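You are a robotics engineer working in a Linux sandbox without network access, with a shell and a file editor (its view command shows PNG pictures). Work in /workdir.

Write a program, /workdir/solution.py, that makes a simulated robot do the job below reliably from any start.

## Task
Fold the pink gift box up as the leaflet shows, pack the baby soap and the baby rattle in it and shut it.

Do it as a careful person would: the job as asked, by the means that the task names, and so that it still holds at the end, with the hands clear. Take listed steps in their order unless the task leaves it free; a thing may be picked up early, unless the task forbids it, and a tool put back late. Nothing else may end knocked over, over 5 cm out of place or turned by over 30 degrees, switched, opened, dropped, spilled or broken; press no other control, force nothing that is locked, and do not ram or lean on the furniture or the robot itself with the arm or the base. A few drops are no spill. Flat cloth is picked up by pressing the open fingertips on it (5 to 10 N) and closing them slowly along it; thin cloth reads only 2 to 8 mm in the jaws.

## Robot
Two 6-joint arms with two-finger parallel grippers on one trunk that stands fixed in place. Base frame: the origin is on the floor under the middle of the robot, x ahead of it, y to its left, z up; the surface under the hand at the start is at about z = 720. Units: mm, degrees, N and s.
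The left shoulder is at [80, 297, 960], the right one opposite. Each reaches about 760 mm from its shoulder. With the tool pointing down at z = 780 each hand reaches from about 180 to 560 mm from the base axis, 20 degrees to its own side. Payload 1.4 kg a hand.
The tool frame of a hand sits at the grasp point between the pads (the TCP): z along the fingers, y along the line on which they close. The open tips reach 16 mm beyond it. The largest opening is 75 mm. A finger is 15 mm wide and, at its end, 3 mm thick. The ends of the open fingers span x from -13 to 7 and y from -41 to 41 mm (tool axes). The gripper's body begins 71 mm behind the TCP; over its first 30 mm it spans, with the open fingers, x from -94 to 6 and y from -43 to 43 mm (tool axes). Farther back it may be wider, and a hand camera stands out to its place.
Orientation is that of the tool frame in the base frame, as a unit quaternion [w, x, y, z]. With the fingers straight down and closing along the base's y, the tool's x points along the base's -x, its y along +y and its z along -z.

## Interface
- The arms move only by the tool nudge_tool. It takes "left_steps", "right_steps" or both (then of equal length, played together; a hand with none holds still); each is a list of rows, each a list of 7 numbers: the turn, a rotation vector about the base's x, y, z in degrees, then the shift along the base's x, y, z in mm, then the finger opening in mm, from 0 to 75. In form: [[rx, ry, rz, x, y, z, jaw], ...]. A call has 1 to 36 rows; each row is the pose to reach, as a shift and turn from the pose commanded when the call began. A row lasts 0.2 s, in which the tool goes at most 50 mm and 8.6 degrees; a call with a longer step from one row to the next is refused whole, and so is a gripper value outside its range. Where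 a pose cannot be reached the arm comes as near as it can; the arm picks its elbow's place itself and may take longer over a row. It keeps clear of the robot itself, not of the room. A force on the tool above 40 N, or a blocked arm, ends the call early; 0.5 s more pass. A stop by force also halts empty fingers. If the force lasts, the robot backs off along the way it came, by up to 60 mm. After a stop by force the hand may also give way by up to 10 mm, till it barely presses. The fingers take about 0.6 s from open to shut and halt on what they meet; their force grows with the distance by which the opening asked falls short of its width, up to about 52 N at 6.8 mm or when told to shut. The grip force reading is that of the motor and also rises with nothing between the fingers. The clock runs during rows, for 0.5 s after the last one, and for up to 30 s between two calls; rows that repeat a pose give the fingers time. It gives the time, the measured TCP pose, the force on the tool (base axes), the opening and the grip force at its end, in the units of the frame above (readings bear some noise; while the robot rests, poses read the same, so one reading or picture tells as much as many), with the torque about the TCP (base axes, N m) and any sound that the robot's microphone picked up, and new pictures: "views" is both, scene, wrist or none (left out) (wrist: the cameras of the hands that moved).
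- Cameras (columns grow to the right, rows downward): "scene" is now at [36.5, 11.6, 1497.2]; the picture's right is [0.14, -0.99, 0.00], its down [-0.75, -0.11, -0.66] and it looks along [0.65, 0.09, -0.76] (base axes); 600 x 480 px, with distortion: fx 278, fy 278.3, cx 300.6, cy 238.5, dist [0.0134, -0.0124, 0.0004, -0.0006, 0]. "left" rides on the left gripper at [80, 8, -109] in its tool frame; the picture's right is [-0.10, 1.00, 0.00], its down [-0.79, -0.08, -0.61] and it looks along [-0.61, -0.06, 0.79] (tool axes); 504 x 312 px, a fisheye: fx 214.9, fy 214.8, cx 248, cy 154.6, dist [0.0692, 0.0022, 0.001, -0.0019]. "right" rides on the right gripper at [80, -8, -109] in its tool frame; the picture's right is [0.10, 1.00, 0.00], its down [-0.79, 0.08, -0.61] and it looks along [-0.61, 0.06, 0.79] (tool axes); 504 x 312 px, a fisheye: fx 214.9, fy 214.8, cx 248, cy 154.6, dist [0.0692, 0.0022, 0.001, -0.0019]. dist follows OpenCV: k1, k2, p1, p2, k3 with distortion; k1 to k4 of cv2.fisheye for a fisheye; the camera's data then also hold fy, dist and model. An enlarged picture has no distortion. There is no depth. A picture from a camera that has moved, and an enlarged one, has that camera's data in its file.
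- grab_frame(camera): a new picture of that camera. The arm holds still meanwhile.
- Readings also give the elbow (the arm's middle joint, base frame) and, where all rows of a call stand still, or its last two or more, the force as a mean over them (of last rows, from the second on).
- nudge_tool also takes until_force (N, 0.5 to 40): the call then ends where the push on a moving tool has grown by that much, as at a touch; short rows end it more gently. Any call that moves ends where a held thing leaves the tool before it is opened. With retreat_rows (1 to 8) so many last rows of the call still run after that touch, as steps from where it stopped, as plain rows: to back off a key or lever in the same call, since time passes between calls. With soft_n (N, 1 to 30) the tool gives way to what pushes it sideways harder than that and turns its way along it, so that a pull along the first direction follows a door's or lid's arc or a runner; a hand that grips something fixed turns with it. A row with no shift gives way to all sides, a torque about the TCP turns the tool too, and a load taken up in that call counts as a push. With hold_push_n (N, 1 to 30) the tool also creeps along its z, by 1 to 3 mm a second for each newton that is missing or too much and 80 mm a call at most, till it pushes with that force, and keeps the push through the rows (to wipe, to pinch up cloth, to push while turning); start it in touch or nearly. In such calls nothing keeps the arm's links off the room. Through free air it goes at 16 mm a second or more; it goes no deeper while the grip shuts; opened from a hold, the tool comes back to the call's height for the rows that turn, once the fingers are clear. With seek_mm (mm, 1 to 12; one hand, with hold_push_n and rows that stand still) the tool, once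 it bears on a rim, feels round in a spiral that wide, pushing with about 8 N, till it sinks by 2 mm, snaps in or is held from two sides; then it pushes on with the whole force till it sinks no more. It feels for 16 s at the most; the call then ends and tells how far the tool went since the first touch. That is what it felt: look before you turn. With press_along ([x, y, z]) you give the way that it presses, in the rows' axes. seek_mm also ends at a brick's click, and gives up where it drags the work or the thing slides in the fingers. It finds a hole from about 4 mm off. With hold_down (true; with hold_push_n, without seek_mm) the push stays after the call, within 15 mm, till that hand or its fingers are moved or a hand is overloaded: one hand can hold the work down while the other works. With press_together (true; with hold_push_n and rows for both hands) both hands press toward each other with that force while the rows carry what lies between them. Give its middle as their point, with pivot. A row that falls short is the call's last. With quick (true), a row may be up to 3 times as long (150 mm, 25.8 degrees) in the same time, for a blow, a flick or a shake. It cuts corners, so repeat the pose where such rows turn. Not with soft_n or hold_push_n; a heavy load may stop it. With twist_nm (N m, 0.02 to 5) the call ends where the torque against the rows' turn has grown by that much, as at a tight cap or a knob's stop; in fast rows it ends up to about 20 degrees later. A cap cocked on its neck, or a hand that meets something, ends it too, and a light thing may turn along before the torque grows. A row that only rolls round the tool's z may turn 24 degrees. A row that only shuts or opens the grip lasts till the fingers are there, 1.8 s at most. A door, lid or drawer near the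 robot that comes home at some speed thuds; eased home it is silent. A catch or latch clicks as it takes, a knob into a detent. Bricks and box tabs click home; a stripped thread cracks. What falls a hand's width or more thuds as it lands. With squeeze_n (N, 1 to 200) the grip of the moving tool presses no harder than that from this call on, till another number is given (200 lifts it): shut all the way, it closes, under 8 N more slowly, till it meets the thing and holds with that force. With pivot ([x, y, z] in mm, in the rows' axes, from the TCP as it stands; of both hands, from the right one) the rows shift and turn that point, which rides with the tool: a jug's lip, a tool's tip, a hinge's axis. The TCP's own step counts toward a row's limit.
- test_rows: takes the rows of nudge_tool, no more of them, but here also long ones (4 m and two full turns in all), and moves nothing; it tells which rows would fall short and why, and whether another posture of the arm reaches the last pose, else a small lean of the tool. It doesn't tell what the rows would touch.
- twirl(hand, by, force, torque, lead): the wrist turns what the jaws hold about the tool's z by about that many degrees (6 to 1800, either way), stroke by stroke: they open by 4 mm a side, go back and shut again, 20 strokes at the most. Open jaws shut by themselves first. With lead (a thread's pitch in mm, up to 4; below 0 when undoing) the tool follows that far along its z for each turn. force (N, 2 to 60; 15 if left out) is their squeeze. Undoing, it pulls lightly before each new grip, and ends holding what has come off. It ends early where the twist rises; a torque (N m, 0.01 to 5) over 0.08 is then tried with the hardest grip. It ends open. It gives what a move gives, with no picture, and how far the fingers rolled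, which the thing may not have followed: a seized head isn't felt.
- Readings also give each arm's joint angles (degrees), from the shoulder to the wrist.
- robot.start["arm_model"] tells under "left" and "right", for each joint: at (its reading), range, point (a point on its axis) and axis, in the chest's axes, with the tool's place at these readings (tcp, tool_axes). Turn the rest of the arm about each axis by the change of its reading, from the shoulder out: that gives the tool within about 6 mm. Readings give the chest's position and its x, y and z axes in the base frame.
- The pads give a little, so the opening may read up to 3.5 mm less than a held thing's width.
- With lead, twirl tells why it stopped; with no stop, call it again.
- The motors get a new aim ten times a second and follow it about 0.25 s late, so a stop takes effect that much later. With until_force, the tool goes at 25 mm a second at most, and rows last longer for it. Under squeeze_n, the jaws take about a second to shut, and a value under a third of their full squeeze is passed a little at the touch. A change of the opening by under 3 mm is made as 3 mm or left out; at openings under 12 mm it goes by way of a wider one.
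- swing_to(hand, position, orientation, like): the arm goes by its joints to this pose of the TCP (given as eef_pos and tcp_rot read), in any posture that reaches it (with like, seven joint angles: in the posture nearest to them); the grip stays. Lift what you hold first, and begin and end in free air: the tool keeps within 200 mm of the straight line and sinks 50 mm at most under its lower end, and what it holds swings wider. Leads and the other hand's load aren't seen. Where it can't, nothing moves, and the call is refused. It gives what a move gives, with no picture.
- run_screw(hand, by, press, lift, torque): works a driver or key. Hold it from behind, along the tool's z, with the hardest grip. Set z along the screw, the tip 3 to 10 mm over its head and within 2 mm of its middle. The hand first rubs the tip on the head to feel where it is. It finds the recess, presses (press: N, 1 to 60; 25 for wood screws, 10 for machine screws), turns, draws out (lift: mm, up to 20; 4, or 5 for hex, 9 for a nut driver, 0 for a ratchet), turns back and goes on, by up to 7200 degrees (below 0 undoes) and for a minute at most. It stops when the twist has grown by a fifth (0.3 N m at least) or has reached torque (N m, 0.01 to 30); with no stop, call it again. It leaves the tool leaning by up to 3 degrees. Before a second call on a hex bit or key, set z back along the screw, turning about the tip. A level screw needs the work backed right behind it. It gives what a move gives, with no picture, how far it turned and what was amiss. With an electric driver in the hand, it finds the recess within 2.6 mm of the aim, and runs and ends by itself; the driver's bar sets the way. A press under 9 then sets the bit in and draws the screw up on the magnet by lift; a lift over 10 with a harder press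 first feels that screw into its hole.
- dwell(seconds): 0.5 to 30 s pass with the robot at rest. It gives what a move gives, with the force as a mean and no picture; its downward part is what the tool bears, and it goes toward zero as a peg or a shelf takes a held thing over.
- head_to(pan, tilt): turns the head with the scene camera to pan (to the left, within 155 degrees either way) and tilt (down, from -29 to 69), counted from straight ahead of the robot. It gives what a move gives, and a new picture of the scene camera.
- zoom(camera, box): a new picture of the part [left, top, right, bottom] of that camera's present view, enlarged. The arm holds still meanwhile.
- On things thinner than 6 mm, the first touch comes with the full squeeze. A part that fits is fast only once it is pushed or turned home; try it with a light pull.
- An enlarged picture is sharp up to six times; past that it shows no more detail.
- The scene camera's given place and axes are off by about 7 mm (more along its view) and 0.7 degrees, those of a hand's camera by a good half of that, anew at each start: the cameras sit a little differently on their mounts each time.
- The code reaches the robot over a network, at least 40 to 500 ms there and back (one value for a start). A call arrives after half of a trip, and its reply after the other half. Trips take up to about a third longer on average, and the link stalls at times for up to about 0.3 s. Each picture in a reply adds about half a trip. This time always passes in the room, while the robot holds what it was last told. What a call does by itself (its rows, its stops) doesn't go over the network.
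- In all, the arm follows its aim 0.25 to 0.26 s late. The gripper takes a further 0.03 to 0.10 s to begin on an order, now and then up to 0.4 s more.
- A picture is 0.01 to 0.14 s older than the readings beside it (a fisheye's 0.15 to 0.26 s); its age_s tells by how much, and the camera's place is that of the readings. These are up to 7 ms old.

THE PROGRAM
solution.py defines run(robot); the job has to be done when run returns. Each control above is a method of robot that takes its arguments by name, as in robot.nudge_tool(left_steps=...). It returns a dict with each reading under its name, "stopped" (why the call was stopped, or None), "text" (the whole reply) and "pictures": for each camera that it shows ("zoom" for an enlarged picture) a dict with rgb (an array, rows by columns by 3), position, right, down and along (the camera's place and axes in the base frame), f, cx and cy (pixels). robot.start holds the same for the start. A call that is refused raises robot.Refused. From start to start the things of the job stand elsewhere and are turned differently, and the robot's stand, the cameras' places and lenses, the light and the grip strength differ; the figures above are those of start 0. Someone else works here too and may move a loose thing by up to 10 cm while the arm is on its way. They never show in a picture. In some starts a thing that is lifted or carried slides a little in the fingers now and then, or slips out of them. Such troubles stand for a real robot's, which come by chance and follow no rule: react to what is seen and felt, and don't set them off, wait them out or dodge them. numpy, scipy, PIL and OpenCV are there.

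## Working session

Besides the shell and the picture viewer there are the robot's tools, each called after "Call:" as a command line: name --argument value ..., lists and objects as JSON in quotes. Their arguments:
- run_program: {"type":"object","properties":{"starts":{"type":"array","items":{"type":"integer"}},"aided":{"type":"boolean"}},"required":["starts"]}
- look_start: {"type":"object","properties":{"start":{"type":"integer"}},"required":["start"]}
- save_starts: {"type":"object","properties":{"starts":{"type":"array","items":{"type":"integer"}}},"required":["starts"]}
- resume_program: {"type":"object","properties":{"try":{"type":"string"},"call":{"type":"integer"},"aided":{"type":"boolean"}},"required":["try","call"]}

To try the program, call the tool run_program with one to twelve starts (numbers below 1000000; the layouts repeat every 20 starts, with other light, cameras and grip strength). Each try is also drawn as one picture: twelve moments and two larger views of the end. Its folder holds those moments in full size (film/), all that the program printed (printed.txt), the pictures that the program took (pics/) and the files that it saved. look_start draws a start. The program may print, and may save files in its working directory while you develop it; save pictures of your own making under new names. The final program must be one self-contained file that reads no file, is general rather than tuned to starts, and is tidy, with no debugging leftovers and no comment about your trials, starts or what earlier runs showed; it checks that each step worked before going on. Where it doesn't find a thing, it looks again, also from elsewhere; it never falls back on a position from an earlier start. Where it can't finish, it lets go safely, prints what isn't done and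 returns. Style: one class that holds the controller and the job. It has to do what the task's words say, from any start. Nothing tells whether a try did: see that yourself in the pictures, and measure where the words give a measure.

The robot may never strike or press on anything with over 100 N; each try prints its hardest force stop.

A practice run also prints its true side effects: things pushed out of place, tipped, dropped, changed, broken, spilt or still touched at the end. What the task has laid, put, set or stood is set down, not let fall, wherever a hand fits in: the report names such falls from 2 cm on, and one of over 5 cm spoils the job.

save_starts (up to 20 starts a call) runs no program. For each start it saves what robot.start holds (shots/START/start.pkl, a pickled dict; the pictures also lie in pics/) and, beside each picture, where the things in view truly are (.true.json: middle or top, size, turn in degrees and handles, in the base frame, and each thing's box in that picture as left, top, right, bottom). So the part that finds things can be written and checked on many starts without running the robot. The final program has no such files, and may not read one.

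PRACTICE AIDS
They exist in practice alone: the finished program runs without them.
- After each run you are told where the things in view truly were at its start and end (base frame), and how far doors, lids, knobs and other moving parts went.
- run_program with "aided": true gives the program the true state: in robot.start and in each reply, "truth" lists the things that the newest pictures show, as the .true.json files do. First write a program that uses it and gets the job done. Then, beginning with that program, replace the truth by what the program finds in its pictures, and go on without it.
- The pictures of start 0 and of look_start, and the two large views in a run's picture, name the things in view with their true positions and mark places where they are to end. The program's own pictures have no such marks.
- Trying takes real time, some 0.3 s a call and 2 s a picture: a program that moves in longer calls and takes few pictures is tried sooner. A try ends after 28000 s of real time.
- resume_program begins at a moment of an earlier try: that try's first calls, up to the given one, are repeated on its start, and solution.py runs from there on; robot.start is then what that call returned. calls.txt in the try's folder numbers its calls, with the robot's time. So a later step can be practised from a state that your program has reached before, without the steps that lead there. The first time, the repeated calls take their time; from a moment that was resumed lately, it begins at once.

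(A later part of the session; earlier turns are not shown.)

```bash
cd /workdir; ls; wc -l src/*.py; cat src/00_head.py
```

```text
__pycache__
b.sh
b2.sh
dev
pics
runs
shots
solution.py
src
start0
  455 src/00_head.py
  200 src/10_motion.py
  269 src/20_sight.py
  348 src/30_fold.py
  157 src/40_pack.py
   88 src/45_shut.py
  177 src/50_job.py
 1694 total
"""Fold the pink gift box, pack the baby soap and the baby rattle in it, and shut it.

Units are mm, degrees and N. The box frame lies on the table under the middle of the box's base:
y points to the lid, x to the side called right, z up. A panel's angle is 0 flat and 90 folded up.
The arms are soft, so each pose comes with the force the hand is to exert there, and the joints are
told to lead by just what that force takes.
"""
from contextlib import suppress
from functools import cache
from itertools import product
from types import SimpleNamespace

import cv2
import numpy as np
from scipy.optimize import least_squares
from scipy.spatial import ConvexHull
from scipy.spatial.transform import Rotation

TABLE = 720.0
UP = np.array([0.0, 0.0, 1.0])
ZERO = np.zeros(3)
TIP = np.array([0.0, 0.0, 16.0])
DOWN = np.diag([-1.0, 1.0, -1.0])
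OPEN = 75.0
TIP_GAP = 1.2
SPAN = OPEN + TIP_GAP
FINGERTIPS = np.array([[5.5, -39.5, 15.6], [5.5, 39.5, 15.6]])

# The arms, from the shoulder to the wrist.
JOINTS = [0, 1, 3, 4, 5, 6]
STIFFNESS = np.array([76, 76, 76, 9.2, 9.2, 9.2])       # N m / rad
GEAR_GIVE = np.array([0.04, 0.04, 0.04, 0.53, 0.53, 0.53])  # degrees / N m, hidden from the readings
BACKLASH = np.array([0.15, 0.09, 0.01, 0.08, 0.05, 0.05])  # degrees, hidden likewise
FRICTION = np.array([0.27, 1.22, 0.85, 0.65, 0.67, 0.58])  # degrees by which a moving joint trails
MOST_LEAD = np.array([9, 9, 9, 23.5, 23.5, 23.5])       # beyond this an arm counts as blocked
SAG = np.array([0, 1.8, 1.8, 3.1, 3.8, 0]) / 1000       # degrees / mm of the hand's lever arm
LEAST_ELBOW = 22.0                                      # a straighter arm wavers
LEAN = np.array([0, -0.8, 0])                           # degrees by which a shoulder usually leans
PARKING = np.array([290.0, 420.0, 940.0])               # where the left hand waits; the right one opposite
TRUNK = 185.0                                           # nothing of a hand fits nearer than this

# The part of the table that the chest hides from the scene camera.
UNDER_CHEST = np.array([[0, -500, TABLE], [212, -500, TABLE], [212, 500, TABLE], [0, 500, TABLE]])

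# Poses from which each hand looks at the flat blank: x, y to its own side, height, yaw, roll, pitch.
SURVEY = [(330, 110, 190, -20, 0, 0), (400, 150, 100, 0, 40, 0), (360, 130, 110, 10, 58, 10),
          (390, 80, 110, -55, 20, 10), (340, 110, 120, -95, -25, 0), (370, 100, 100, -80, 25, 0),
          (440, 120, 90, -125, 0, 10), (330, 40, 90, -45, -15, 15), (340, 30, 100, 50, 15, 20),
          (420, 60, 130, 15, -10, 25), (350, 190, 90, -30, 0, 0)]

# Where both hands can do all the folds: the x, y and turn of the box frame.
WORKPLACE = np.array([375.0, 40.0, 180.0])

# Panels that one hand folds while it pins down their neighbour with one finger:
# a point on the crease, the way out from it, the panel's length, and which finger pins.
FOLDS = {'inner': ((0, -123.2), (0, -1), 54.5, -1), 'flap': ((0, 242.6), (0, 1), 43.6, 1),
         'right side': ((86.5, -45), (1, 0), 53.3, 1), 'left side': ((-86.5, -45), (-1, 0), 53.3, -1),
         'right wing': ((82, 195), (1, 0), 45.3, -1), 'left wing': ((-82, 195), (-1, 0), 45.3, 1)}

# The angles at which the panels of the front wall and of the lid may be once a hand has been at them.
ROLLED = {'front': (0, 92), 'top': (0, 96), 'inner': (0, 112)}
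RAISED = {'back': (0, 92), 'lid': (-4, 96)}

# The blank.
CARD = 3.0
PINK = 22.0

# The things to pack. Each has a round mark on its top, and its frame lies under the mark's middle.
# rim: the height of its outline; grips: how far along y, how turned and how wide; seats: x, y and turn in the box.
THINGS_TOP = 18.5
SOAP = dict(name='baby soap', mark=12.5, tint=lambda r, g, b: np.maximum(np.minimum(r, g) - b, 0),
            outline=[(25, -55.5), (25, 20.5)], rim=18.5, squeeze=7,
            grips=[(-17.5, 0, 50), (-17.5, 180, 50)], seats=[(-35, 17.5, 0), (-35, -17.5, 180)])
RATTLE = dict(name='baby rattle', mark=17, tint=lambda r, g, b: np.minimum(r - g, 0),
              outline=[(7, -80), (7, -25), (18, -18), (26, 0), (18, 18)], rim=9, squeeze=14,
              grips=[(-48, 0, 14), (-48, 180, 14)] + [(0, yaw, 52) for yaw in (0, 180, 35, -35, 145, -145)],
              seats=[(40, -20, 200), (40, 29, -20)])


def sind(angle):
    return np.sin(np.radians(angle))


def cosd(angle):
    return np.cos(np.radians(angle))


def norm(vector):
    return float(np.linalg.norm(vector))


def unit(vector):
    return np.asarray(vector, float) / norm(vector)


def capped(vector, most):
    return vector / max(1, norm(vector) / most)


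def wrap(angle, period=360):
    return (angle + period / 2) % period - period / 2


def turn(x=0.0, y=0.0, z=0.0):
    """The rotation matrix of a rotation vector."""
    return cv2.Rodrigues(np.radians([float(x), float(y), float(z)]))[0]


def turn_of(matrix):
    return np.degrees(Rotation.from_matrix(matrix).as_rotvec())


def squared_up(columns):
    left, _, right = np.linalg.svd(np.array(columns, float).T)
    return left @ right


def tool_axes(closing, pointing=-UP):
    closing, pointing = unit(closing), unit(pointing)
    return np.column_stack([np.cross(closing, pointing), closing, pointing])


# How a hand stands on the card in the box frame: upright, or leaning away from the other hand.
UPRIGHT = tool_axes([0, -1, 0])
LEANING = turn(x=28) @ UPRIGHT


def way(p, R, jaw, force=ZERO, at=TIP):
    """A pose of the tool, its opening, and the force it exerts at the tool point `at`."""
    return SimpleNamespace(p=np.array(p, float), R=R, jaw=jaw,
                           force=np.array(force, float), at=np.array(at, float))


def vary(old, shift=ZERO, **changes):
    return way(**{**vars(old), 'p': old.p + shift, **changes})


def moved(pose, shift, yaw):
    R = turn(z=yaw)
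    return vary(pose, p=R @ pose.p + shift, R=R @ pose.R, force=R @ pose.force)


def pitched(pose, angle):
    """The pose tipped about the line through the fingertips."""
    R = pose.R @ turn(y=angle)
    return vary(pose, (pose.R - R) @ TIP, R=R)


def pressing(spot, force, R=UPRIGHT, jaw=4):
    """The fingertips bearing down on a spot of the flat card."""
    return way(np.r_[spot, CARD] - R @ TIP, R, jaw, -UP * force)


def straddle(name, inset, roll, width, lift=0.0, squeeze=0.0, pin=0.0, press=0.0):
    """One fingertip `inset` inside a crease, the other `width` farther out and raised by `roll`.

    `pin` and `press` are the forces with which the inner and the outer one bear down.
    """
    crease, outward, _, finger = FOLDS[name]
    outward = np.array([*outward, 0])
    across = outward * cosd(roll) + UP * sind(roll)
    inner = np.r_[crease, CARD + 3 * max(0, sind(roll)) + lift] - outward * inset
    R = tool_axes(-finger * across, across * across[2] - UP)
    at = TIP + [0, finger * width / 2 * (pin - press) / max(pin + press, 1e-6), 0]
    return way(inner + across * width / 2 - R @ TIP, R, width - TIP_GAP - squeeze, -UP * (pin + press), at)


def width_to_edge(name, inset, roll, angle):
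    """The width at which the outer finger of a straddle meets the edge of a panel at this angle."""
    return inset * cosd(roll) + FOLDS[name][2] * cosd(angle - roll) + CARD / 2 * (sind(angle - roll) - sind(roll))


def profile(tip, lean, width, force=(0, 0), squeeze=0.0, at=1, end=1):
    """A hand at the box's front (end 1) or back (-1) that leans outward, its lower fingertip at `tip`.

    `tip` and `force` are given as (inward, up). The force acts at the lower tip (at 1) or the upper (-1).
    """
    across = np.array([0, end * cosd(lean), sind(lean)])
    R = tool_axes(-end * across, [0, end * sind(lean), -cosd(lean)])
    return way([0, end * tip[0], tip[1]] + across * width / 2 - R @ TIP, R, width - TIP_GAP - squeeze,
               [0, end * force[0], force[1]], TIP + [0, end * at * width / 2, 0])


def astride_front(height, width, squeeze=0.0):
    return profile((-63.3 - width / 2, height), 0, width, squeeze=squeeze)


def heading(angle):
    return np.array([cosd(angle), sind(angle)])


def along_panels(*panels):
    """Follow panels, each as (angle, length), out from the front or back crease of the base.

    Gives the point reached, the direction of the last panel and its inward normal, as (inward, up).
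    """
    point, total = np.array([-66.7, CARD / 2]), 0
    for angle, length in panels:
        total += angle
        point = point + length * heading(180 - total)
    return point, heading(180 - total), heading(90 - total)


def hull(pose):
    """Points that enclose the fingers, body, camera and wrist of a hand."""
    side = pose.jaw / 2
    half = [(6, side + 3, 16), (-6, side + 3, 16), (6, side + 7, -12), (-33, side + 5, -17),
            (6, side + 21, -45), (-55, side + 12, -40), (-95, 20, -52), (6, 45, -71), (-95, 45, -71),
            (100, 22, -104), (100, 22, -132), (-74, 30, -160)]
    return pose.p + np.array(half + [(x, -y, z) for x, y, z in half]) @ pose.R.T


def clearance(pose, points):
    """How near the points come to the hand or to its camera."""
    outer = hull(pose)
    on_camera = (outer - pose.p) @ pose.R[:, 0] > 50
    faces = ConvexHull(outer[~on_camera]).equations
    return min((points @ faces[:, :3].T + faces[:, 3]).max(1).min(initial=np.inf),
               np.linalg.norm(points - pose.p - pose.R @ [85, 0, -118], axis=1).min(initial=np.inf) - 24)


def forward(hand, q):
    """The tool's pose, and a point on and the direction of each joint's axis."""
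    R, shift, points, axes = np.eye(3), ZERO, [], []
    for point, axis, angle in zip(hand.points, hand.axes, q - hand.home):
        points.append(R @ point + shift)
        axes.append(R @ axis)
        R = R @ turn(*axis * angle)
        shift = points[-1] - R @ point
    return R @ hand.tcp + shift, R @ hand.tool, np.array(points), np.array(axes)


def true_pose(hand, q, error=None):
    """Where the tool truly is at the readings q, by the joints' offsets and the shoulder's shift and lean."""
    offset, shift, lean = np.split(hand.error if error is None else error, [6, 9])
    p, R, points, axes = forward(hand, q)
    lever = (np.cross(p - R @ [44, 0, 90] - points, -UP) * axes).sum(1)
    p, R = forward(hand, q + offset + SAG * lever)[:2]
    lean = turn(*LEAN + lean)
    return lean @ (p - points[0]) + points[0] + shift, lean @ R


def inverse(hand, pose, q):
    """The readings, near q, at which the tool truly is at the pose; None if out of reach."""
    for _ in range(40):
        p, R = true_pose(hand, q)
        error = np.r_[pose.p - p, 200 * np.radians(turn_of(pose.R @ R.T))]
        if norm(error) < 0.1:
            break
        p, R, points, axes = forward(hand, q)
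        J = np.r_[np.cross(axes, p - points).T, 200 * axes.T]
        step = np.degrees(np.linalg.solve(J.T @ J + 50 * np.eye(6), J.T @ error))
        q = np.clip(q + step / max(1, abs(step).max() / 25), *hand.limits)
    return q if norm(error) < 1 else None


def mirrored(half):
    return half + [(-x, y) for x, y in half[::-1]]


def blank_panels():
    """Each panel's parent, a point on and the axis of its crease, its outline and its cut edges."""
    def panel(parent, pivot, axis, outline, cut):
        return SimpleNamespace(parent=parent, pivot=np.array([*pivot, CARD / 2]),
                               axis=np.array([*axis, 0.0]), outline=np.array(outline, float), cut=cut)

    def flipped(outline, sx, sy=1):
        return np.array(outline) * [sx, sy]

    side = [(86.5, -63.6), (139.8, -63.6), (139.8, 63.6), (86.5, 63.6)]
    ear = [(90, 63.4), (90, 122.4), (128, 122.4), (138, 103), (138, 63.4)]
    inner = [(83.3, -126.6), (80.6, -177.7), (65, -177.7), (63.5, -180.7), (31.5, -180.7), (30, -177.7)]
    wing = [(82.3, 125.7), (91.9, 127.4), (101.2, 133.3), (109.8, 143.3), (118.4, 156.5), (127.3, 174.5),
            (127.3, 217.4), (82.3, 235.2)]
    panels = {
        'base': panel(None, (0, 0), (0, 0), mirrored([(86.5, -66.7), (86.5, 66.7)]), []),
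        'front': panel('base', (0, -66.7), (-1, 0),
                       mirrored([(86.6, -66.7), (88.2, -72), (88.2, -119.9)]), [1, 3]),
        'top': panel('front', (0, -119.9), (-1, 0), mirrored([(83.6, -119.9), (83.3, -126.6)]), []),
        'inner': panel('top', (0, -126.6), (-1, 0), mirrored(inner), [0, 1, 3, 5, 7, 9, 10]),
        'back': panel('base', (0, 66.7), (1, 0), mirrored([(86.4, 66.7), (86.4, 119.8)]), [0, 2]),
        'lid': panel('back', (0, 119.8), (1, 0), mirrored([(82.3, 119.8), (82.3, 242.6)]), []),
        'flap': panel('lid', (0, 242.6), (1, 0), mirrored([(78, 242.6), (66.7, 286.2)]), [0, 1, 2]),
    }
    for hand, sx in (('right', 1), ('left', -1)):
        panels[f'{hand} side'] = panel('base', (86.5 * sx, 0), (0, -sx), flipped(side, sx), [1])
        panels[f'{hand} wing'] = panel('lid', (82 * sx, 0), (0, -sx), flipped(wing, sx), range(7))
        for end, sy in (('front', -1), ('back', 1)):
            panels[f'{hand} {end} ear'] = panel(f'{hand} side', (0, 63.4 * sy), (sy, 0),
                                                flipped(ear, sx, sy), range(4))
    return panels


def rim(outline):
    """Points along an outline: the number of the edge, place, direction and outward direction."""
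    starts, ends, found = outline, np.roll(outline, -1, 0), []
    sense = np.sign(np.sum(starts[:, 0] * ends[:, 1] - starts[:, 1] * ends[:, 0]))
    for edge, (start, end) in enumerate(zip(starts, ends)):
        along, count = unit(end - start), max(1, int(norm(end - start) / 4))
        found += [[edge, *(start + (end - start) * (k + 0.5) / count), *along, *(sense * along[::-1] * [1, -1])]
                  for k in range(count)]
    return np.array(found)


def blank_edges():
    """Points along the panels' edges: panel number, place, direction, outward direction, cut or crease.

    An ear's lower edge is left out, since it looks just like the edge of the wall beside it.
    """
    return np.array([[number, *(row[1:3] - 0.4 * row[5:]), *row[3:], row[0] in panel.cut]
                     for number, (name, panel) in enumerate(PANELS.items()) for row in rim(panel.outline)
                     if row[0] or 'ear' not in name])


def blank_masks():
    """Each panel drawn into a picture of the flat blank, one pixel a millimetre."""
    masks = np.zeros((len(PANELS), 600, 600), np.uint8)
    for mask, panel in zip(masks, PANELS.values()):
        cv2.fillPoly(mask, [np.round(panel.outline + 300).astype(np.int32)], 1)
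    return masks.astype(bool)


def lineage(name):
    return [name] + lineage(PANELS[name].parent) if name else []


PANELS = blank_panels()
EDGES = blank_edges()
MASKS = blank_masks()
MOVES = np.array([[crease in lineage(name) for crease in PANELS] for name in PANELS])


def panel_frames(place, angles):
    """For each panel R and t that take a point of the flat blank to R @ point + t in the base frame."""
    frames = {None: (turn(z=place[2]), np.array([*place[:2], TABLE]))}
    for name, panel in PANELS.items():
        R, t = frames[panel.parent]
        fold = turn(*panel.axis * angles[name])
        frames[name] = R @ fold, R @ (panel.pivot - fold @ panel.pivot) + t
    return tuple(np.array([frames[name][k] for name in PANELS]) for k in (0, 1))


def corners(frames):
    return [panel.outline @ R[:, :2].T + R[:, 2] * CARD / 2 + t
            for panel, R, t in zip(PANELS.values(), *frames)]


def raised_card(frames):
    """Points all over those parts of the card that stand up from the table."""
    points = np.vstack([(np.argwhere(mask.T[::3, ::3]) * 3 - 300) @ R[:, :2].T + R[:, 2] * CARD / 2 + t
                        for mask, R, t in zip(MASKS, *frames)])
    return points[points[:, 2] > TABLE + 8]


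def laid_at(points, place, height):
    """Points of a frame that lies on the table at this x, y and turn, in the base frame."""
    return points @ turn(z=place[2])[:, :2].T + [*place[:2], TABLE + height]


def first_hit(frames, eye, points):
    """Where the rays from the eye meet the card first: 1 at the points, infinite if they miss."""
    origins = np.einsum('ni,nij->nj', eye - frames[1], frames[0])[:, None]
    rays = (points - eye) @ frames[0]
    far = (CARD * (origins[..., 2] > CARD / 2) - origins[..., 2]) / (rays[..., 2] + 1e-9)
    cell = np.clip(origins + far[..., None] * rays + 300.5, 0, 599).astype(int)
    hit = MASKS[np.arange(len(PANELS))[:, None], cell[..., 1], cell[..., 0]] & (far > 0)
    return np.where(hit, far, np.inf).min(0)


def project(camera, points):
    x, y, z = np.moveaxis((points - camera.p) @ camera.R, -1, 0)
    lens = camera.lens
    if lens.get('model') == 'fisheye':
        radius = np.hypot(x, y) + 1e-9
        angle = np.arctan2(radius, z)
        scale = angle * np.polyval([*lens['dist'][::-1], 1], angle ** 2) / radius
    else:
        k1, k2 = lens.get('dist', [0, 0])[:2]
        z = np.maximum(z, 1)
        scale = np.polyval([k2, k1, 1], np.minimum((x ** 2 + y ** 2) / z ** 2, 3)) / z
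    return np.stack([lens['cx'] + lens['f'] * scale * x,
                     lens['cy'] + lens.get('fy', lens['f']) * scale * y], -1)


def tips_in_view(seat, tilt):
    """Where a camera at this place on the tool sees the open fingers' ends, at a focal length of 1."""
    rays = (FINGERTIPS - seat) @ tilt
    return rays[:, :2] / rays[:, 2:]


def sample(image, pixels, outside=0):
    """The image's values at an array of rows of pixel places."""
    return cv2.remap(image, pixels.astype(np.float32), None, cv2.INTER_LINEAR, borderValue=outside)


def table_grid(x_range, y_range, step, height=0.0):
    x, y = np.meshgrid(np.arange(*x_range, step), np.arange(*y_range, step), indexing='ij')
    return np.stack([x, y, np.full(x.shape, TABLE + height)], -1)


def pink_covered(camera, frames):
    """How many more pink pixels than others lie within the box's silhouette."""
    shape = np.zeros(camera.pink.shape, np.uint8)
    for points in corners(frames):
        cv2.fillPoly(shape, [np.round(4 * project(camera, points)).astype(np.int32)], 1, shift=2)
    covered = shape > 0
    return np.clip(camera.pink[covered] / PINK - 1, -1, 1) @ camera.clear[covered]


def visible_edges(camera, frames, wanted=slice(None)):
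    """Cut edges and outlines in view: their points, panel numbers, pixels and outward normals there."""
    edges = EDGES[wanted]
    number = edges[:, 0].astype(int)
    R, t = frames[0][number], frames[1][number]
    upper = np.einsum('ni,ni->n', camera.p - t, R[:, :, 2]) > CARD / 2
    points = np.einsum('nij,nj->ni', R, np.c_[edges[:, 1:3], CARD * upper]) + t
    along, out = (np.einsum('nij,nj->ni', R[:, :, :2], edges[:, k:k + 2]) for k in (3, 5))
    across = np.cross(along, points - camera.p)
    across *= (np.sign((across * out).sum(1)) / np.linalg.norm(across, axis=1))[:, None]
    pixels = project(camera, points)
    normals = (project(camera, points + along) - pixels)[:, ::-1] * [1, -1]
    normals /= np.linalg.norm(normals, axis=1)[:, None] + 1e-9
    normals *= np.sign(((project(camera, points + across) - pixels) * normals).sum(1))[:, None]
    seen = first_hit(frames, camera.p, points) > 1 - 4 / np.linalg.norm(points - camera.p, axis=1)
    seen &= (edges[:, 7] > 0) | np.isinf(first_hit(frames, camera.p, points + 2 * across))
    seen &= sample(camera.clear, pixels[None])[0] > 0.99
    return points[seen], number[seen], pixels[seen], normals[seen]


def edge_support(camera, frames, wanted):
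    """How many of the wanted edge points have pink inside and less of it outside, less those that don't."""
    _, _, pixels, normals = visible_edges(camera, frames, wanted)
    if not len(pixels):
        return 0.0
    pink = sample(camera.pink, pixels[:, None] + normals[:, None] * np.arange(-3, 3.1)[:, None])
    fall = (pink[:, :-3] - pink[:, 3:]).max(1)
    return float(np.sum(np.clip(fall / 20, 0, 1) * (pink.max(1) > 20) - 0.4))


def match_edges(camera, frames, reach):
    """Look across each edge, up to `reach` pixels, for the place where the pink ends."""
    points, number, pixels, normals = visible_edges(camera, frames)
    if not len(points):
        return points, number, pixels, normals, np.zeros(0, bool)
    steps = np.arange(-reach - 1.5, reach + 1.6, 0.5)
    probes = pixels[:, None] + normals[:, None] * steps[:, None]
    pink = sample(camera.pink, probes)
    fall = (pink[:, :-4] - pink[:, 4:]) * (sample(camera.clear, probes)[:, 2:-2] > 0.99)
    steps = steps[2:-2]
    best = np.clip((fall * (1 - 0.5 * (steps / (reach + 1)) ** 2)).argmax(1), 1, len(steps) - 2)
    before, peak, after = (fall[np.arange(len(best)), best + k] for k in (-1, 0, 1))
    shift = steps[best] + np.clip((before - after) / np.minimum(before - 2 * peak + after, -1e-6), -2, 2) / 4
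    return points, number, pixels + normals * shift[:, None], normals, (peak > 10) & (before * after > 0)
```

```bash
cd /workdir; cat src/10_motion.py
```

```text
class GiftBoxJob:
    """The controller of both arms, what it knows of the table, and the steps of the job."""

    def __init__(self, robot):
        self.robot = robot
        self.reply = robot.start
        self.left, self.right = self.hands = self.new_hand('left', 1), self.new_hand('right', -1)
        self.head_turn, self.head_shift = np.eye(3), ZERO
        self.place = None
        self.angles = dict.fromkeys(PANELS, 0.0)
        self.unsure = {}
        self.things = [SimpleNamespace(**{**thing, 'outline': rim(np.array(mirrored(thing['outline']), float))},
                                       hand=hand, place=None) for thing, hand in zip((SOAP, RATTLE), self.hands)]
        self.heard = ''

    # Moving the arms

    def new_hand(self, name, side):
        model, chest = self.robot.start['arm_model'][name], np.array([0, 0, 960.0])
        home, limits, points, axes = (np.array(model[key], float)[JOINTS]
                                      for key in ('at', 'range', 'point', 'axis'))
        hand = SimpleNamespace(
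            name=name, side=side, home=home, limits=limits.T + [[1], [-1]], points=points + chest,
            axes=axes / np.linalg.norm(axes, axis=1)[:, None], tcp=model['tcp'] + chest,
            tool=squared_up(model['tool_axes']), error=np.zeros(12), lag=np.zeros(6),
            q=home, sent=home, aim=(home, OPEN), adrift=True, loaded=False, views=[], glimpses=[], tips=None)
        hand.limits[0, 2] = LEAST_ELBOW
        p, R = forward(hand, home)[:2]
        picture = self.robot.start['pictures'][name]
        hand.mount = hand.given_mount = (
            R.T @ (picture['position'] - p),
            R.T @ squared_up([picture[key] for key in ('right', 'down', 'along')]))
        hand.way = way(*true_pose(hand, home), OPEN)
        return hand

    def readings(self, hand):
        return np.array(self.reply[hand.name + '_joint angles'])[JOINTS]

    def opening(self, hand):
        return self.reply[hand.name + '_opening']

    def felt_joints(self, hand):
        """The readings, less what the gears give under load."""
        q = self.readings(hand)
        lead = hand.sent - q
        torque = np.radians(lead - np.clip(lead, -FRICTION, FRICTION)) * STIFFNESS
        return q - GEAR_GIVE * torque - BACKLASH * np.clip(lead / FRICTION, -1, 1)

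    def felt_pose(self, hand):
        return true_pose(hand, self.felt_joints(hand))

    @staticmethod
    def joints_for(hand, pose, q):
        """The readings for a pose; at the end of a joint's range the hand tips about its fingertips."""
        for pitch in sorted(range(-21, 22, 3), key=abs):
            found = inverse(hand, pitched(pose, pitch), q)
            if found is not None:
                return found
        raise RuntimeError(f'the {hand.name} hand cannot reach {np.round(pose.p)}')

    def line(self, hand, poses, speed=6, turning=4):
        """Straight stretches through the poses, at so many mm and degrees a row."""
        q, start, path = hand.q, hand.way, []
        for end in poses:
            change = turn_of(end.R @ start.R.T)
            count = int(np.ceil(max(1, norm(end.p - start.p) / speed, norm(change) / turning,
                                    norm(end.force - start.force) / 4, abs(end.jaw - start.jaw) / 20)))
            for k in np.arange(1, count + 1) / count:
                blend = {key: value + (vars(end)[key] - value) * k for key, value in vars(start).items()}
                pose = way(**{**blend, 'R': turn(*change * k) @ start.R})
                q = self.joints_for(hand, pose, q)
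                path.append((q, pose))
            start = end
        return path

    @staticmethod
    def command(hand, q, pose):
        """What to tell the joints so that they get to q against their friction and exert the force."""
        p, R, points, axes = forward(hand, q)
        lead = np.degrees(np.cross(axes, p + R @ pose.at - points) @ pose.force / 1000 / STIFFNESS)
        hand.lag = np.clip(hand.lag + 12 * (q - hand.q), -FRICTION, FRICTION)
        hand.q, hand.way = q, pose
        hand.aim = q + hand.lag * (1 + BACKLASH / FRICTION) + lead / max(1, abs(lead / MOST_LEAD).max()), pose.jaw
        return hand.aim

    def short_rows(self, aims):
        """The aims, with more put between them wherever a row would be too long."""
        hands = [hand for hand in self.hands if hand.name in aims[0]]
        last, rows = {hand.name: hand.sent for hand in hands}, []
        for aim in aims:
            count = 1
            for hand in hands:
                start, end = forward(hand, last[hand.name]), forward(hand, aim[hand.name][0])
                count = max(count, norm(end[0] - start[0]) / 45, norm(turn_of(end[1] @ start[1].T)) / 7.8)
            count = int(np.ceil(count))
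            rows += [{name: (last[name] + (q - last[name]) * k / count, jaw)
                      for name, (q, jaw) in aim.items()} for k in range(1, count + 1)]
            last = {name: q for name, (q, _) in aim.items()}
        return rows

    def send(self, rows, options):
        steps = {}
        for hand in self.hands:
            if hand.name in rows[0]:
                p0, R0 = forward(hand, hand.sent)[:2]
                steps[hand.name + '_steps'] = listed = []
                for hand.sent, jaw in (row[hand.name] for row in rows):
                    p, R = forward(hand, hand.sent)[:2]
                    listed.append(np.r_[turn_of(R @ R0.T), p - p0, np.clip(jaw, 0, OPEN)].tolist())
        self.reply = self.robot.nudge_tool(**steps, **options)
        self.heard += str(self.reply.get('heard') or '')

    def play(self, *paths, **options):
        """Run paths, each given as (hand, path), side by side; go on after a harmless stop."""
        aims = {hand.name: [self.command(hand, *step) for step in path] for hand, path in paths}
        todo = [{name: steps[min(k, len(steps) - 1)] for name, steps in aims.items()}
                for k in range(max(map(len, aims.values())))]
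        stops = 0
        while todo:
            rows = self.short_rows(todo)
            self.send(rows[:36], options)
            todo, stopped = rows[36:], self.reply['stopped']
            if not stopped and 'out of reach' not in self.reply['text']:
                continue
            for hand in self.hands:
                hand.sent, hand.adrift = self.readings(hand), True
            stops += 1
            harmless = any(cause in (stopped or '') for cause in ('held thing', 'blocked'))
            if stops > 3 or not harmless or any(hand.loaded for hand in self.hands):
                raise RuntimeError(stopped or 'a hand fell short of its way')
            row = int(stopped.split('row ')[1].split()[0])
            if stops > 1 and row == len(rows) and 'blocked' in stopped:
                return
            todo = [{**{hand.name: hand.aim for hand in self.hands}, **aim} for aim in rows[row - 1:]]
        for hand, _ in paths:
            if not hand.way.force.any() and norm(self.shortfall(hand)) > 30:
                hand.sent, hand.adrift = self.readings(hand), True

    def go(self, hand, poses, speed=6, turning=4, **options):
        self.play((hand, self.line(hand, poses, speed, turning)), **options)

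    def set_jaw(self, hand, jaw, rows=2, **options):
        """Open or shut the fingers of a hand that stands still."""
        self.go(hand, [vary(hand.way, jaw=jaw)] * rows, **options)

    def placed(self, pose, place=None):
        """A pose of the box frame, or of another frame on the table, in the base frame."""
        x, y, yaw = self.place if place is None else place
        return moved(pose, (x, y, TABLE), yaw)

    def work(self, hand, poses, speed=6, turning=4, **options):
        """Go through poses of the box frame."""
        self.go(hand, [self.placed(pose) for pose in poses], speed, turning, **options)

    def together(self, left_poses, right_poses, speed=6, turning=4):
        """Both hands go through poses of the box frame at once."""
        self.play(*[(hand, self.line(hand, map(self.placed, poses), speed, turning))
                    for hand, poses in zip(self.hands, (left_poses, right_poses))])

    def fingertip(self, hand, finger):
        """Where the tip of the finger on the tool's plus or minus y side is in the box frame."""
        p, R = self.felt_pose(hand)
        tip = p + R @ (TIP + [0, finger * (self.opening(hand) + TIP_GAP) / 2, 0])
        return (tip - [*self.place[:2], TABLE]) @ turn(z=self.place[2])

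    def shortfall(self, hand):
        """How far the fingertips have stayed behind where they are to be."""
        p, R = self.felt_pose(hand)
        return hand.way.p - p + (hand.way.R - R) @ TIP

    @staticmethod
    def can_reach(hand, poses, obstacles):
        return all(hull(pose)[:, 0].min() > TRUNK and inverse(hand, pose, hand.home) is not None
                   and clearance(pose, obstacles) > 3 for pose in poses)

    def wait(self, seconds):
        self.reply = self.robot.dwell(seconds=seconds)
        self.heard += str(self.reply.get('heard') or '')

    def swing(self, hand, pose):
        """Go by the joints through free air; after a stop, first pin down the commanded pose anew."""
        if hand.adrift:
            p, R = forward(hand, hand.sent)[:2]
            self.reply = self.robot.swing_to(
                hand=hand.name, position=p.tolist(), like=np.insert(hand.sent, 2, 0).tolist(),
                orientation=np.roll(Rotation.from_matrix(R).as_quat(), 1).tolist())
            hand.adrift = False
        q = self.joints_for(hand, pose, hand.home)
        count = int(np.ceil(max(1, abs(q - hand.q).max() / 5)))
        floor, path = min(hull(end)[:, 2].min() for end in (hand.way, pose)), []
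        for step in np.linspace(hand.q, q, count + 1)[1:]:
            between = way(*true_pose(hand, step), pose.jaw)
            sunk = floor - hull(between)[:, 2].min()
            raised = inverse(hand, vary(between, UP * sunk), step) if sunk > 1 else None
            path.append((step if raised is None else raised, pose))
        self.play((hand, path))

    def park(self, hand):
        self.swing(hand, way(PARKING * [1, hand.side, 1], DOWN, OPEN))
```

```bash
cd /workdir; cat src/20_sight.py
```

```text
    # Seeing the box

    def camera(self, hand=None, window=None):
        """A new picture of a hand's camera or else the scene camera, with its calibrated place."""
        name = hand.name if hand else 'scene'
        if window is None:
            picture = self.robot.grab_frame(camera=name)['pictures'][name]
        else:
            picture = self.robot.zoom(camera=name, box=[int(v) for v in window])['pictures']['zoom']
        if hand:
            p, R = self.felt_pose(hand)
            p, R = p + R @ hand.mount[0], R @ hand.mount[1]
        else:
            p = picture['position'] + self.head_shift
            R = self.head_turn @ squared_up([picture[key] for key in ('right', 'down', 'along')])
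        return self.developed(picture, p, R, hand)

    @staticmethod
    def developed(picture, p, R, hand):
        """A camera with its picture's pinkness and the part that the robot itself does not hide."""
        rgb = cv2.GaussianBlur(picture['rgb'].astype(np.float32), (0, 0), 0.8)
        pink, bright = rgb @ np.float32([1, -2, 1]), rgb.max(2)
        black = (bright < 0.37 * np.percentile(bright, 85)) & (pink < 12)
        black = cv2.morphologyEx(black.astype(np.uint8), cv2.MORPH_OPEN, np.ones((6, 6), np.uint8))
        clear = 1 - cv2.dilate(black, np.ones((7, 7), np.uint8), borderValue=1).astype(np.float32)
        camera = SimpleNamespace(p=p, R=R, lens=picture, rgb=rgb, pink=pink, clear=clear, hand=hand)
        if not hand:
            cv2.fillPoly(clear, [np.round(project(camera, UNDER_CHEST)).astype(np.int32)], 0)
        return camera

    def close_up(self, points, margin=8):
        """An enlarged scene picture that holds the points."""
        pixels = project(self.overview, np.reshape(points, (-1, 3)))
        middle, half = (pixels.max(0) + pixels.min(0)) / 2, np.ptp(pixels, axis=0) / 2 + margin
        size = np.array(self.overview.pink.shape[::-1])
        half = size * np.clip(max(half / size), 1 / 12, 1 / 2)
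        middle = np.clip(middle, half, size - half)
        return self.camera(window=np.r_[middle - half, middle + half])

    def find_box(self, camera):
        """Search the table for the box's outline; gives its x, y and turn."""
        step, reach = 4.0, 320
        grid = table_grid((150 - reach, 700 + reach), (-400 - reach, 400 + reach), step, CARD)
        pixels = project(camera, grid)
        pink = sample(np.clip(camera.pink / PINK - 1, -1, 1) * camera.clear, pixels)
        pink *= (grid - camera.p) @ camera.R[:, 2] > 0
        guess = self.place if self.place is not None else [400, 0]
        best = -np.inf, None
        for yaw in range(0, 360, 3):
            shape = np.zeros((int(2 * reach / step),) * 2, np.uint8)
            for points in corners(panel_frames([*guess[:2], yaw], self.angles)):
                rays = points - camera.p
                shadow = camera.p + rays * (TABLE + CARD - camera.p[2]) / rays[:, 2:]
                cells = (shadow[:, :2] - guess[:2] + reach) / step
                cv2.fillPoly(shape, [np.round(cells[:, ::-1]).astype(np.int32)], 1)
            template = 2 * shape.astype(np.float32) - cv2.dilate(shape, np.ones((13, 13), np.uint8))
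            score = cv2.matchTemplate(pink, template, cv2.TM_CCORR) / abs(template).sum()
            score -= 0 if self.place is None else abs(wrap(yaw - self.place[2])) / 1000
            cell = np.unravel_index(score.argmax(), score.shape)
            if score[cell] > best[0]:
                best = score[cell], np.r_[grid[cell][:2] + reach, yaw]
        return best[1]

    def fit(self, cameras, reaches, slack, loose=(), camera_slack=None):
        """Fit the box's place, its angles and the cameras' places to the cut edges in the pictures.

        `slack` is how far the box may be from where it is thought to be, `loose` the same for
        panels' angles, `camera_slack` for the cameras (mm, degrees). Gives the share of the
        edges in view that were found, and the information on all unknowns.
        """
        loose = dict(loose)
        spread = [slack, slack, slack / 2] + [loose.get(name, 0.01) for name in PANELS]
        for camera in cameras:
            spread += list(np.repeat(camera_slack or ((1.5, 0.4) if camera.hand else (0.01, 0.001)), 3))
        prior, moved, first = 1 / np.square(spread), np.zeros(len(spread)), 3 + len(PANELS)
        for reach in reaches:
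            frames = panel_frames(self.place, self.angles)
            blocks, misses, looked = [], [], 0
            for k, camera in enumerate(cameras):
                points, number, pixels, normals, found = match_edges(camera, frames, reach)
                points, number, pixels, normals = (v[found] for v in (points, number, pixels, normals))
                miss, *shifted = (((project(camera, points + shift) - pixels) * normals).sum(1)
                                  for shift in np.r_[[ZERO], np.eye(3) * 0.01])
                slope = (np.array(shifted) - miss).T / 0.01
                block = np.zeros((len(miss), len(spread)))
                block[:, :2] = slope[:, :2]
                block[:, 2] = np.radians(np.cross(points - frames[1][0], slope)[:, 2])
                for j, (panel, R, t) in enumerate(zip(PANELS.values(), *frames)):
                    moment = np.cross(points - R @ panel.pivot - t, slope) @ R @ panel.axis
                    block[:, 3 + j] = np.radians(moment) * MOVES[number, j]
                block[:, first + 6 * k:][:, :6] = -np.c_[slope, np.radians(np.cross(points - camera.p, slope))]
                blocks.append(block)
                misses.append(miss)
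                looked += len(found)
            J, miss, scale, step = np.vstack(blocks), np.concatenate(misses), max(0.6, reach / 4), 0 * moved
            for _ in range(5):
                weight = 0.25 / (scale ** 2 + (miss + J @ step) ** 2)
                information = J.T @ (J * weight[:, None]) + np.diag(prior)
                step = -np.linalg.solve(information, J.T @ (weight * miss) + prior * moved)
            moved += step
            self.place = self.place + step[:3]
            self.angles = {name: angle + change for (name, angle), change in zip(self.angles.items(), step[3:])}
            for camera, change in zip(cameras, step[first:].reshape(-1, 6)):
                camera.p, camera.R = camera.p + change[:3], turn(*change[3:]) @ camera.R
        return np.sum(abs(miss + J @ step) < 1) / max(looked, 20), information

    def scan(self, cameras, unsure):
        """Try each unsure panel at all angles in its range, and keep the one that the pictures bear out."""
        for name, (low, high) in unsure.items():
            later = [k for k, other in enumerate(PANELS) if other in unsure and name in lineage(other)[1:]]
            own = MOVES[:, list(PANELS).index(name)] & ~MOVES[:, later].any(1)
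            wanted = own[EDGES[:, 0].astype(int)]

            def support(angle):
                frames = panel_frames(self.place, {**self.angles, name: angle})
                return sum(edge_support(camera, frames, wanted) for camera in cameras)

            self.angles[name] = max(np.arange(low, high + 1, 2.0), key=support)

    def rough_angles(self):
        """The unsure angles' ranges, narrowed by the box's silhouette if a whole chain of panels is unsure."""
        chain = [name for name in ('front', 'top', 'back', 'lid') if name in self.unsure][-2:]
        if len(chain) < 2:
            return self.unsure
        view, ranges = self.camera(), dict(self.unsure)

        def covered(angles):
            return pink_covered(view, panel_frames(self.place, {**self.angles, **dict(zip(chain, angles))}))

        for name, angle in zip(chain, max(product(*(np.linspace(*ranges[name], 24) for name in chain)), key=covered)):
            self.angles[name], ranges[name] = angle, np.clip([angle - 8, angle + 8], *ranges[name])
        return ranges

    def track(self, cameras, unsure, slack):
        """Bring the box's place and its unsure angles up to date; tells whether the pictures agree."""
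        loose = {name: 3 for name, angle in self.angles.items() if abs(angle) > 1 or name in unsure}
        known = {name: angle for name, angle in self.angles.items() if name not in unsure}
        self.fit(cameras, (3 * slack, 2 * slack, 6, 4), slack, {**loose, **dict.fromkeys(unsure, 40)})
        self.angles.update(known)
        self.scan(cameras, unsure)
        share, _ = self.fit(cameras, (5, 3, 2, 2), slack, loose)
        self.angles.update(known)
        return share > 0.4

    def box_close_up(self, margin=8):
        return self.close_up(np.vstack(corners(panel_frames(self.place, self.angles))), margin)

    def look(self, hand=None, slack=4):
        """Measure the box anew, with the panels for which `self.unsure` gives a range of angles."""
        self.wait(0.5)
        if not hand and self.angles['back'] > 5:
            self.unsure = {**self.unsure, **RAISED}
        place, angles = self.place, self.angles
        midway = {name: np.mean(limits) for name, limits in self.unsure.items()}
        for searches, guess in ((0, {}), (2, {}), (2, midway)):
            self.angles = {**angles, **guess}
            for _ in range(searches):
                self.place = self.find_box(self.camera())
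                self.rough_angles()
            unsure = self.unsure if hand else self.rough_angles()
            cameras = [self.box_close_up(8 + 6 * searches)] + ([self.camera(hand)] if hand and not searches else [])
            if self.track(cameras, unsure, slack + 2 * searches):
                self.unsure = {}
                return
            self.place, self.angles = place, angles
        raise RuntimeError('the box is not to be seen as it should be')

    # Calibrating the cameras and the arms on the flat blank

    def calibrate_scene(self):
        for hand in self.hands:
            self.park(hand)
        self.head_turn, self.head_shift = np.eye(3), ZERO
        for pan, tilt in ((0, 62), (15, 55), (-15, 55)):
            self.reply = self.robot.head_to(pan=pan, tilt=tilt)
            self.wait(0.5)
            self.overview, self.place = self.camera(), None
            self.place = self.find_box(self.overview)
            camera = self.box_close_up(12)
            p, R = camera.p, camera.R
            if self.fit([camera], (18, 10, 6, 4, 2, 2), 20, camera_slack=(6, 0.6))[0] > 0.5:
                self.head_turn, self.head_shift = camera.R @ R.T, camera.p - p
                return
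        raise RuntimeError('the flat box is not to be seen')

    def survey(self, hand):
        """Note where the hand's camera truly is at these readings, by what it sees of the blank."""
        camera, place = self.camera(hand), self.place
        if not hand.views:
            seen = self.find_box(camera)
            about = turn(z=place[2] - seen[2])
            camera.p, camera.R = about @ (camera.p - [*seen[:2], 0]) + [*place[:2], 0], about @ camera.R
        share, information = self.fit([camera], (20, 14, 10, 6, 4, 3, 2, 2), 0.01, camera_slack=(20, 4))
        if share > 0.5:
            spread = np.linalg.inv(information)[-6:, -6:] + np.diag([0.5] * 3 + [0.02] * 3)
            hand.views.append(SimpleNamespace(q=self.felt_joints(hand), p=camera.p, R=camera.R,
                                              weight=np.linalg.cholesky(np.linalg.inv(spread)).T))
            if len(hand.views) < 3:
                self.calibrate_hands()

    def sight_fingertips(self, hand):
        """Note where the hand's camera sees the ends of its own open fingers, which stay dark in all pictures."""
        picture = self.robot.zoom(camera=hand.name, box=[168, 100, 328, 200])['pictures']['zoom']
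        bright = cv2.GaussianBlur(picture['rgb'].max(2).astype(np.float32), (0, 0), 0.8)
        hand.glimpses.append(np.minimum(bright / np.percentile(bright, 70), 1))
        bright, middle, ends = np.max(hand.glimpses, 0), np.array([picture['cx'], picture['cy']]), []
        for expected in tips_in_view(*hand.given_mount):
            (left, top), (right, bottom) = (np.maximum(middle + picture['f'] * (expected + reach), 0).astype(int)
                                            for reach in (-0.11, 0.12))
            window = bright[top:bottom, left:right]
            dark = (window < np.percentile(window, (1, 70)).mean()).astype(np.uint8)
            _, labels, sizes, _ = cv2.connectedComponentsWithStats(cv2.morphologyEx(dark, cv2.MORPH_OPEN, np.ones((3, 3))))
            rows, columns = np.nonzero(labels == np.r_[0, sizes[1:, cv2.CC_STAT_AREA]].argmax())
            if rows.min() > 0:
                ends.append([left + columns[rows <= rows.min() + 4].mean(), top + rows.min()])
        hand.tips = (np.array(ends) - middle) / picture['f'] if len(ends) == 2 else None

    def calibrate_hands(self):
        """Solve for the arms' errors, the cameras' mounts and the scene camera's error on the table."""
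        middle = np.array([*self.place[:2], 0])
        spread = [0.6] * 3 + [2.5] * 3 + [15] * 3 + [0.3, 0.5, 0.3] + [4] * 3 + [0.4] * 3

        def mount(hand, change):
            return hand.given_mount[0] + change[:3], hand.given_mount[1] @ turn(*change[3:])

        @cache
        def hand_misfit(number, own, scene):
            hand, own = self.hands[number], np.array(own)
            about, shift = turn(z=scene[2]), np.r_[scene[:2], 0]
            seat, tilt = mount(hand, own[12:])
            q = np.mean([view.q for view in hand.views] or [hand.home], 0)
            misses = [own / spread, (true_pose(hand, q, own[:12])[0] - forward(hand, q)[0]) / 5]
            if hand.tips is not None:
                misses.append((tips_in_view(seat, tilt) - hand.tips).ravel() / 0.002)
            for view in hand.views:
                p, R = true_pose(hand, view.q, own[:12])
                misses.append(view.weight @ np.r_[p + R @ seat - about @ (view.p - middle) - middle - shift,
                                                  turn_of(R @ tilt @ (about @ view.R).T)])
            return np.concatenate(misses)

        def misfit(unknowns):
            return np.concatenate([unknowns[36:] / [12, 12, 0.7]] + [
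                hand_misfit(k, tuple(unknowns[18 * k:][:18]), tuple(unknowns[36:])) for k in (0, 1)])

        unknowns = least_squares(misfit, np.zeros(39), loss='soft_l1', f_scale=2, ftol=1e-3,
                                 x_scale=spread * 2 + [12, 12, 0.7]).x
        about, shift = turn(z=unknowns[38]), np.r_[unknowns[36:38], 0]
        for hand, own in zip(self.hands, unknowns[:36].reshape(2, 18)):
            hand.error, hand.mount = own[:12], mount(hand, own[12:])
            hand.way = way(*true_pose(hand, hand.q), hand.way.jaw)
            for view in hand.views:
                view.p, view.R = about @ (view.p - middle) + middle + shift, about @ view.R
        eye = self.overview.lens['position']
        self.head_shift = about @ (eye + self.head_shift - middle) + middle + shift - eye
        self.head_turn = about @ self.head_turn
        self.place = self.place + unknowns[36:]

    def calibrate(self, views):
        for hand in self.hands:
            for x, y, z, yaw, roll, pitch in SURVEY[:views]:
                R = turn(z=yaw * hand.side) @ DOWN @ turn(y=-pitch) @ turn(x=roll * hand.side)
                self.swing(hand, way([x, y * hand.side, TABLE + z], R, OPEN))
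                self.wait(0.5)
                if len(hand.glimpses) < 5:
                    self.sight_fingertips(hand)
                self.survey(hand)
            self.park(hand)
        self.calibrate_hands()
```

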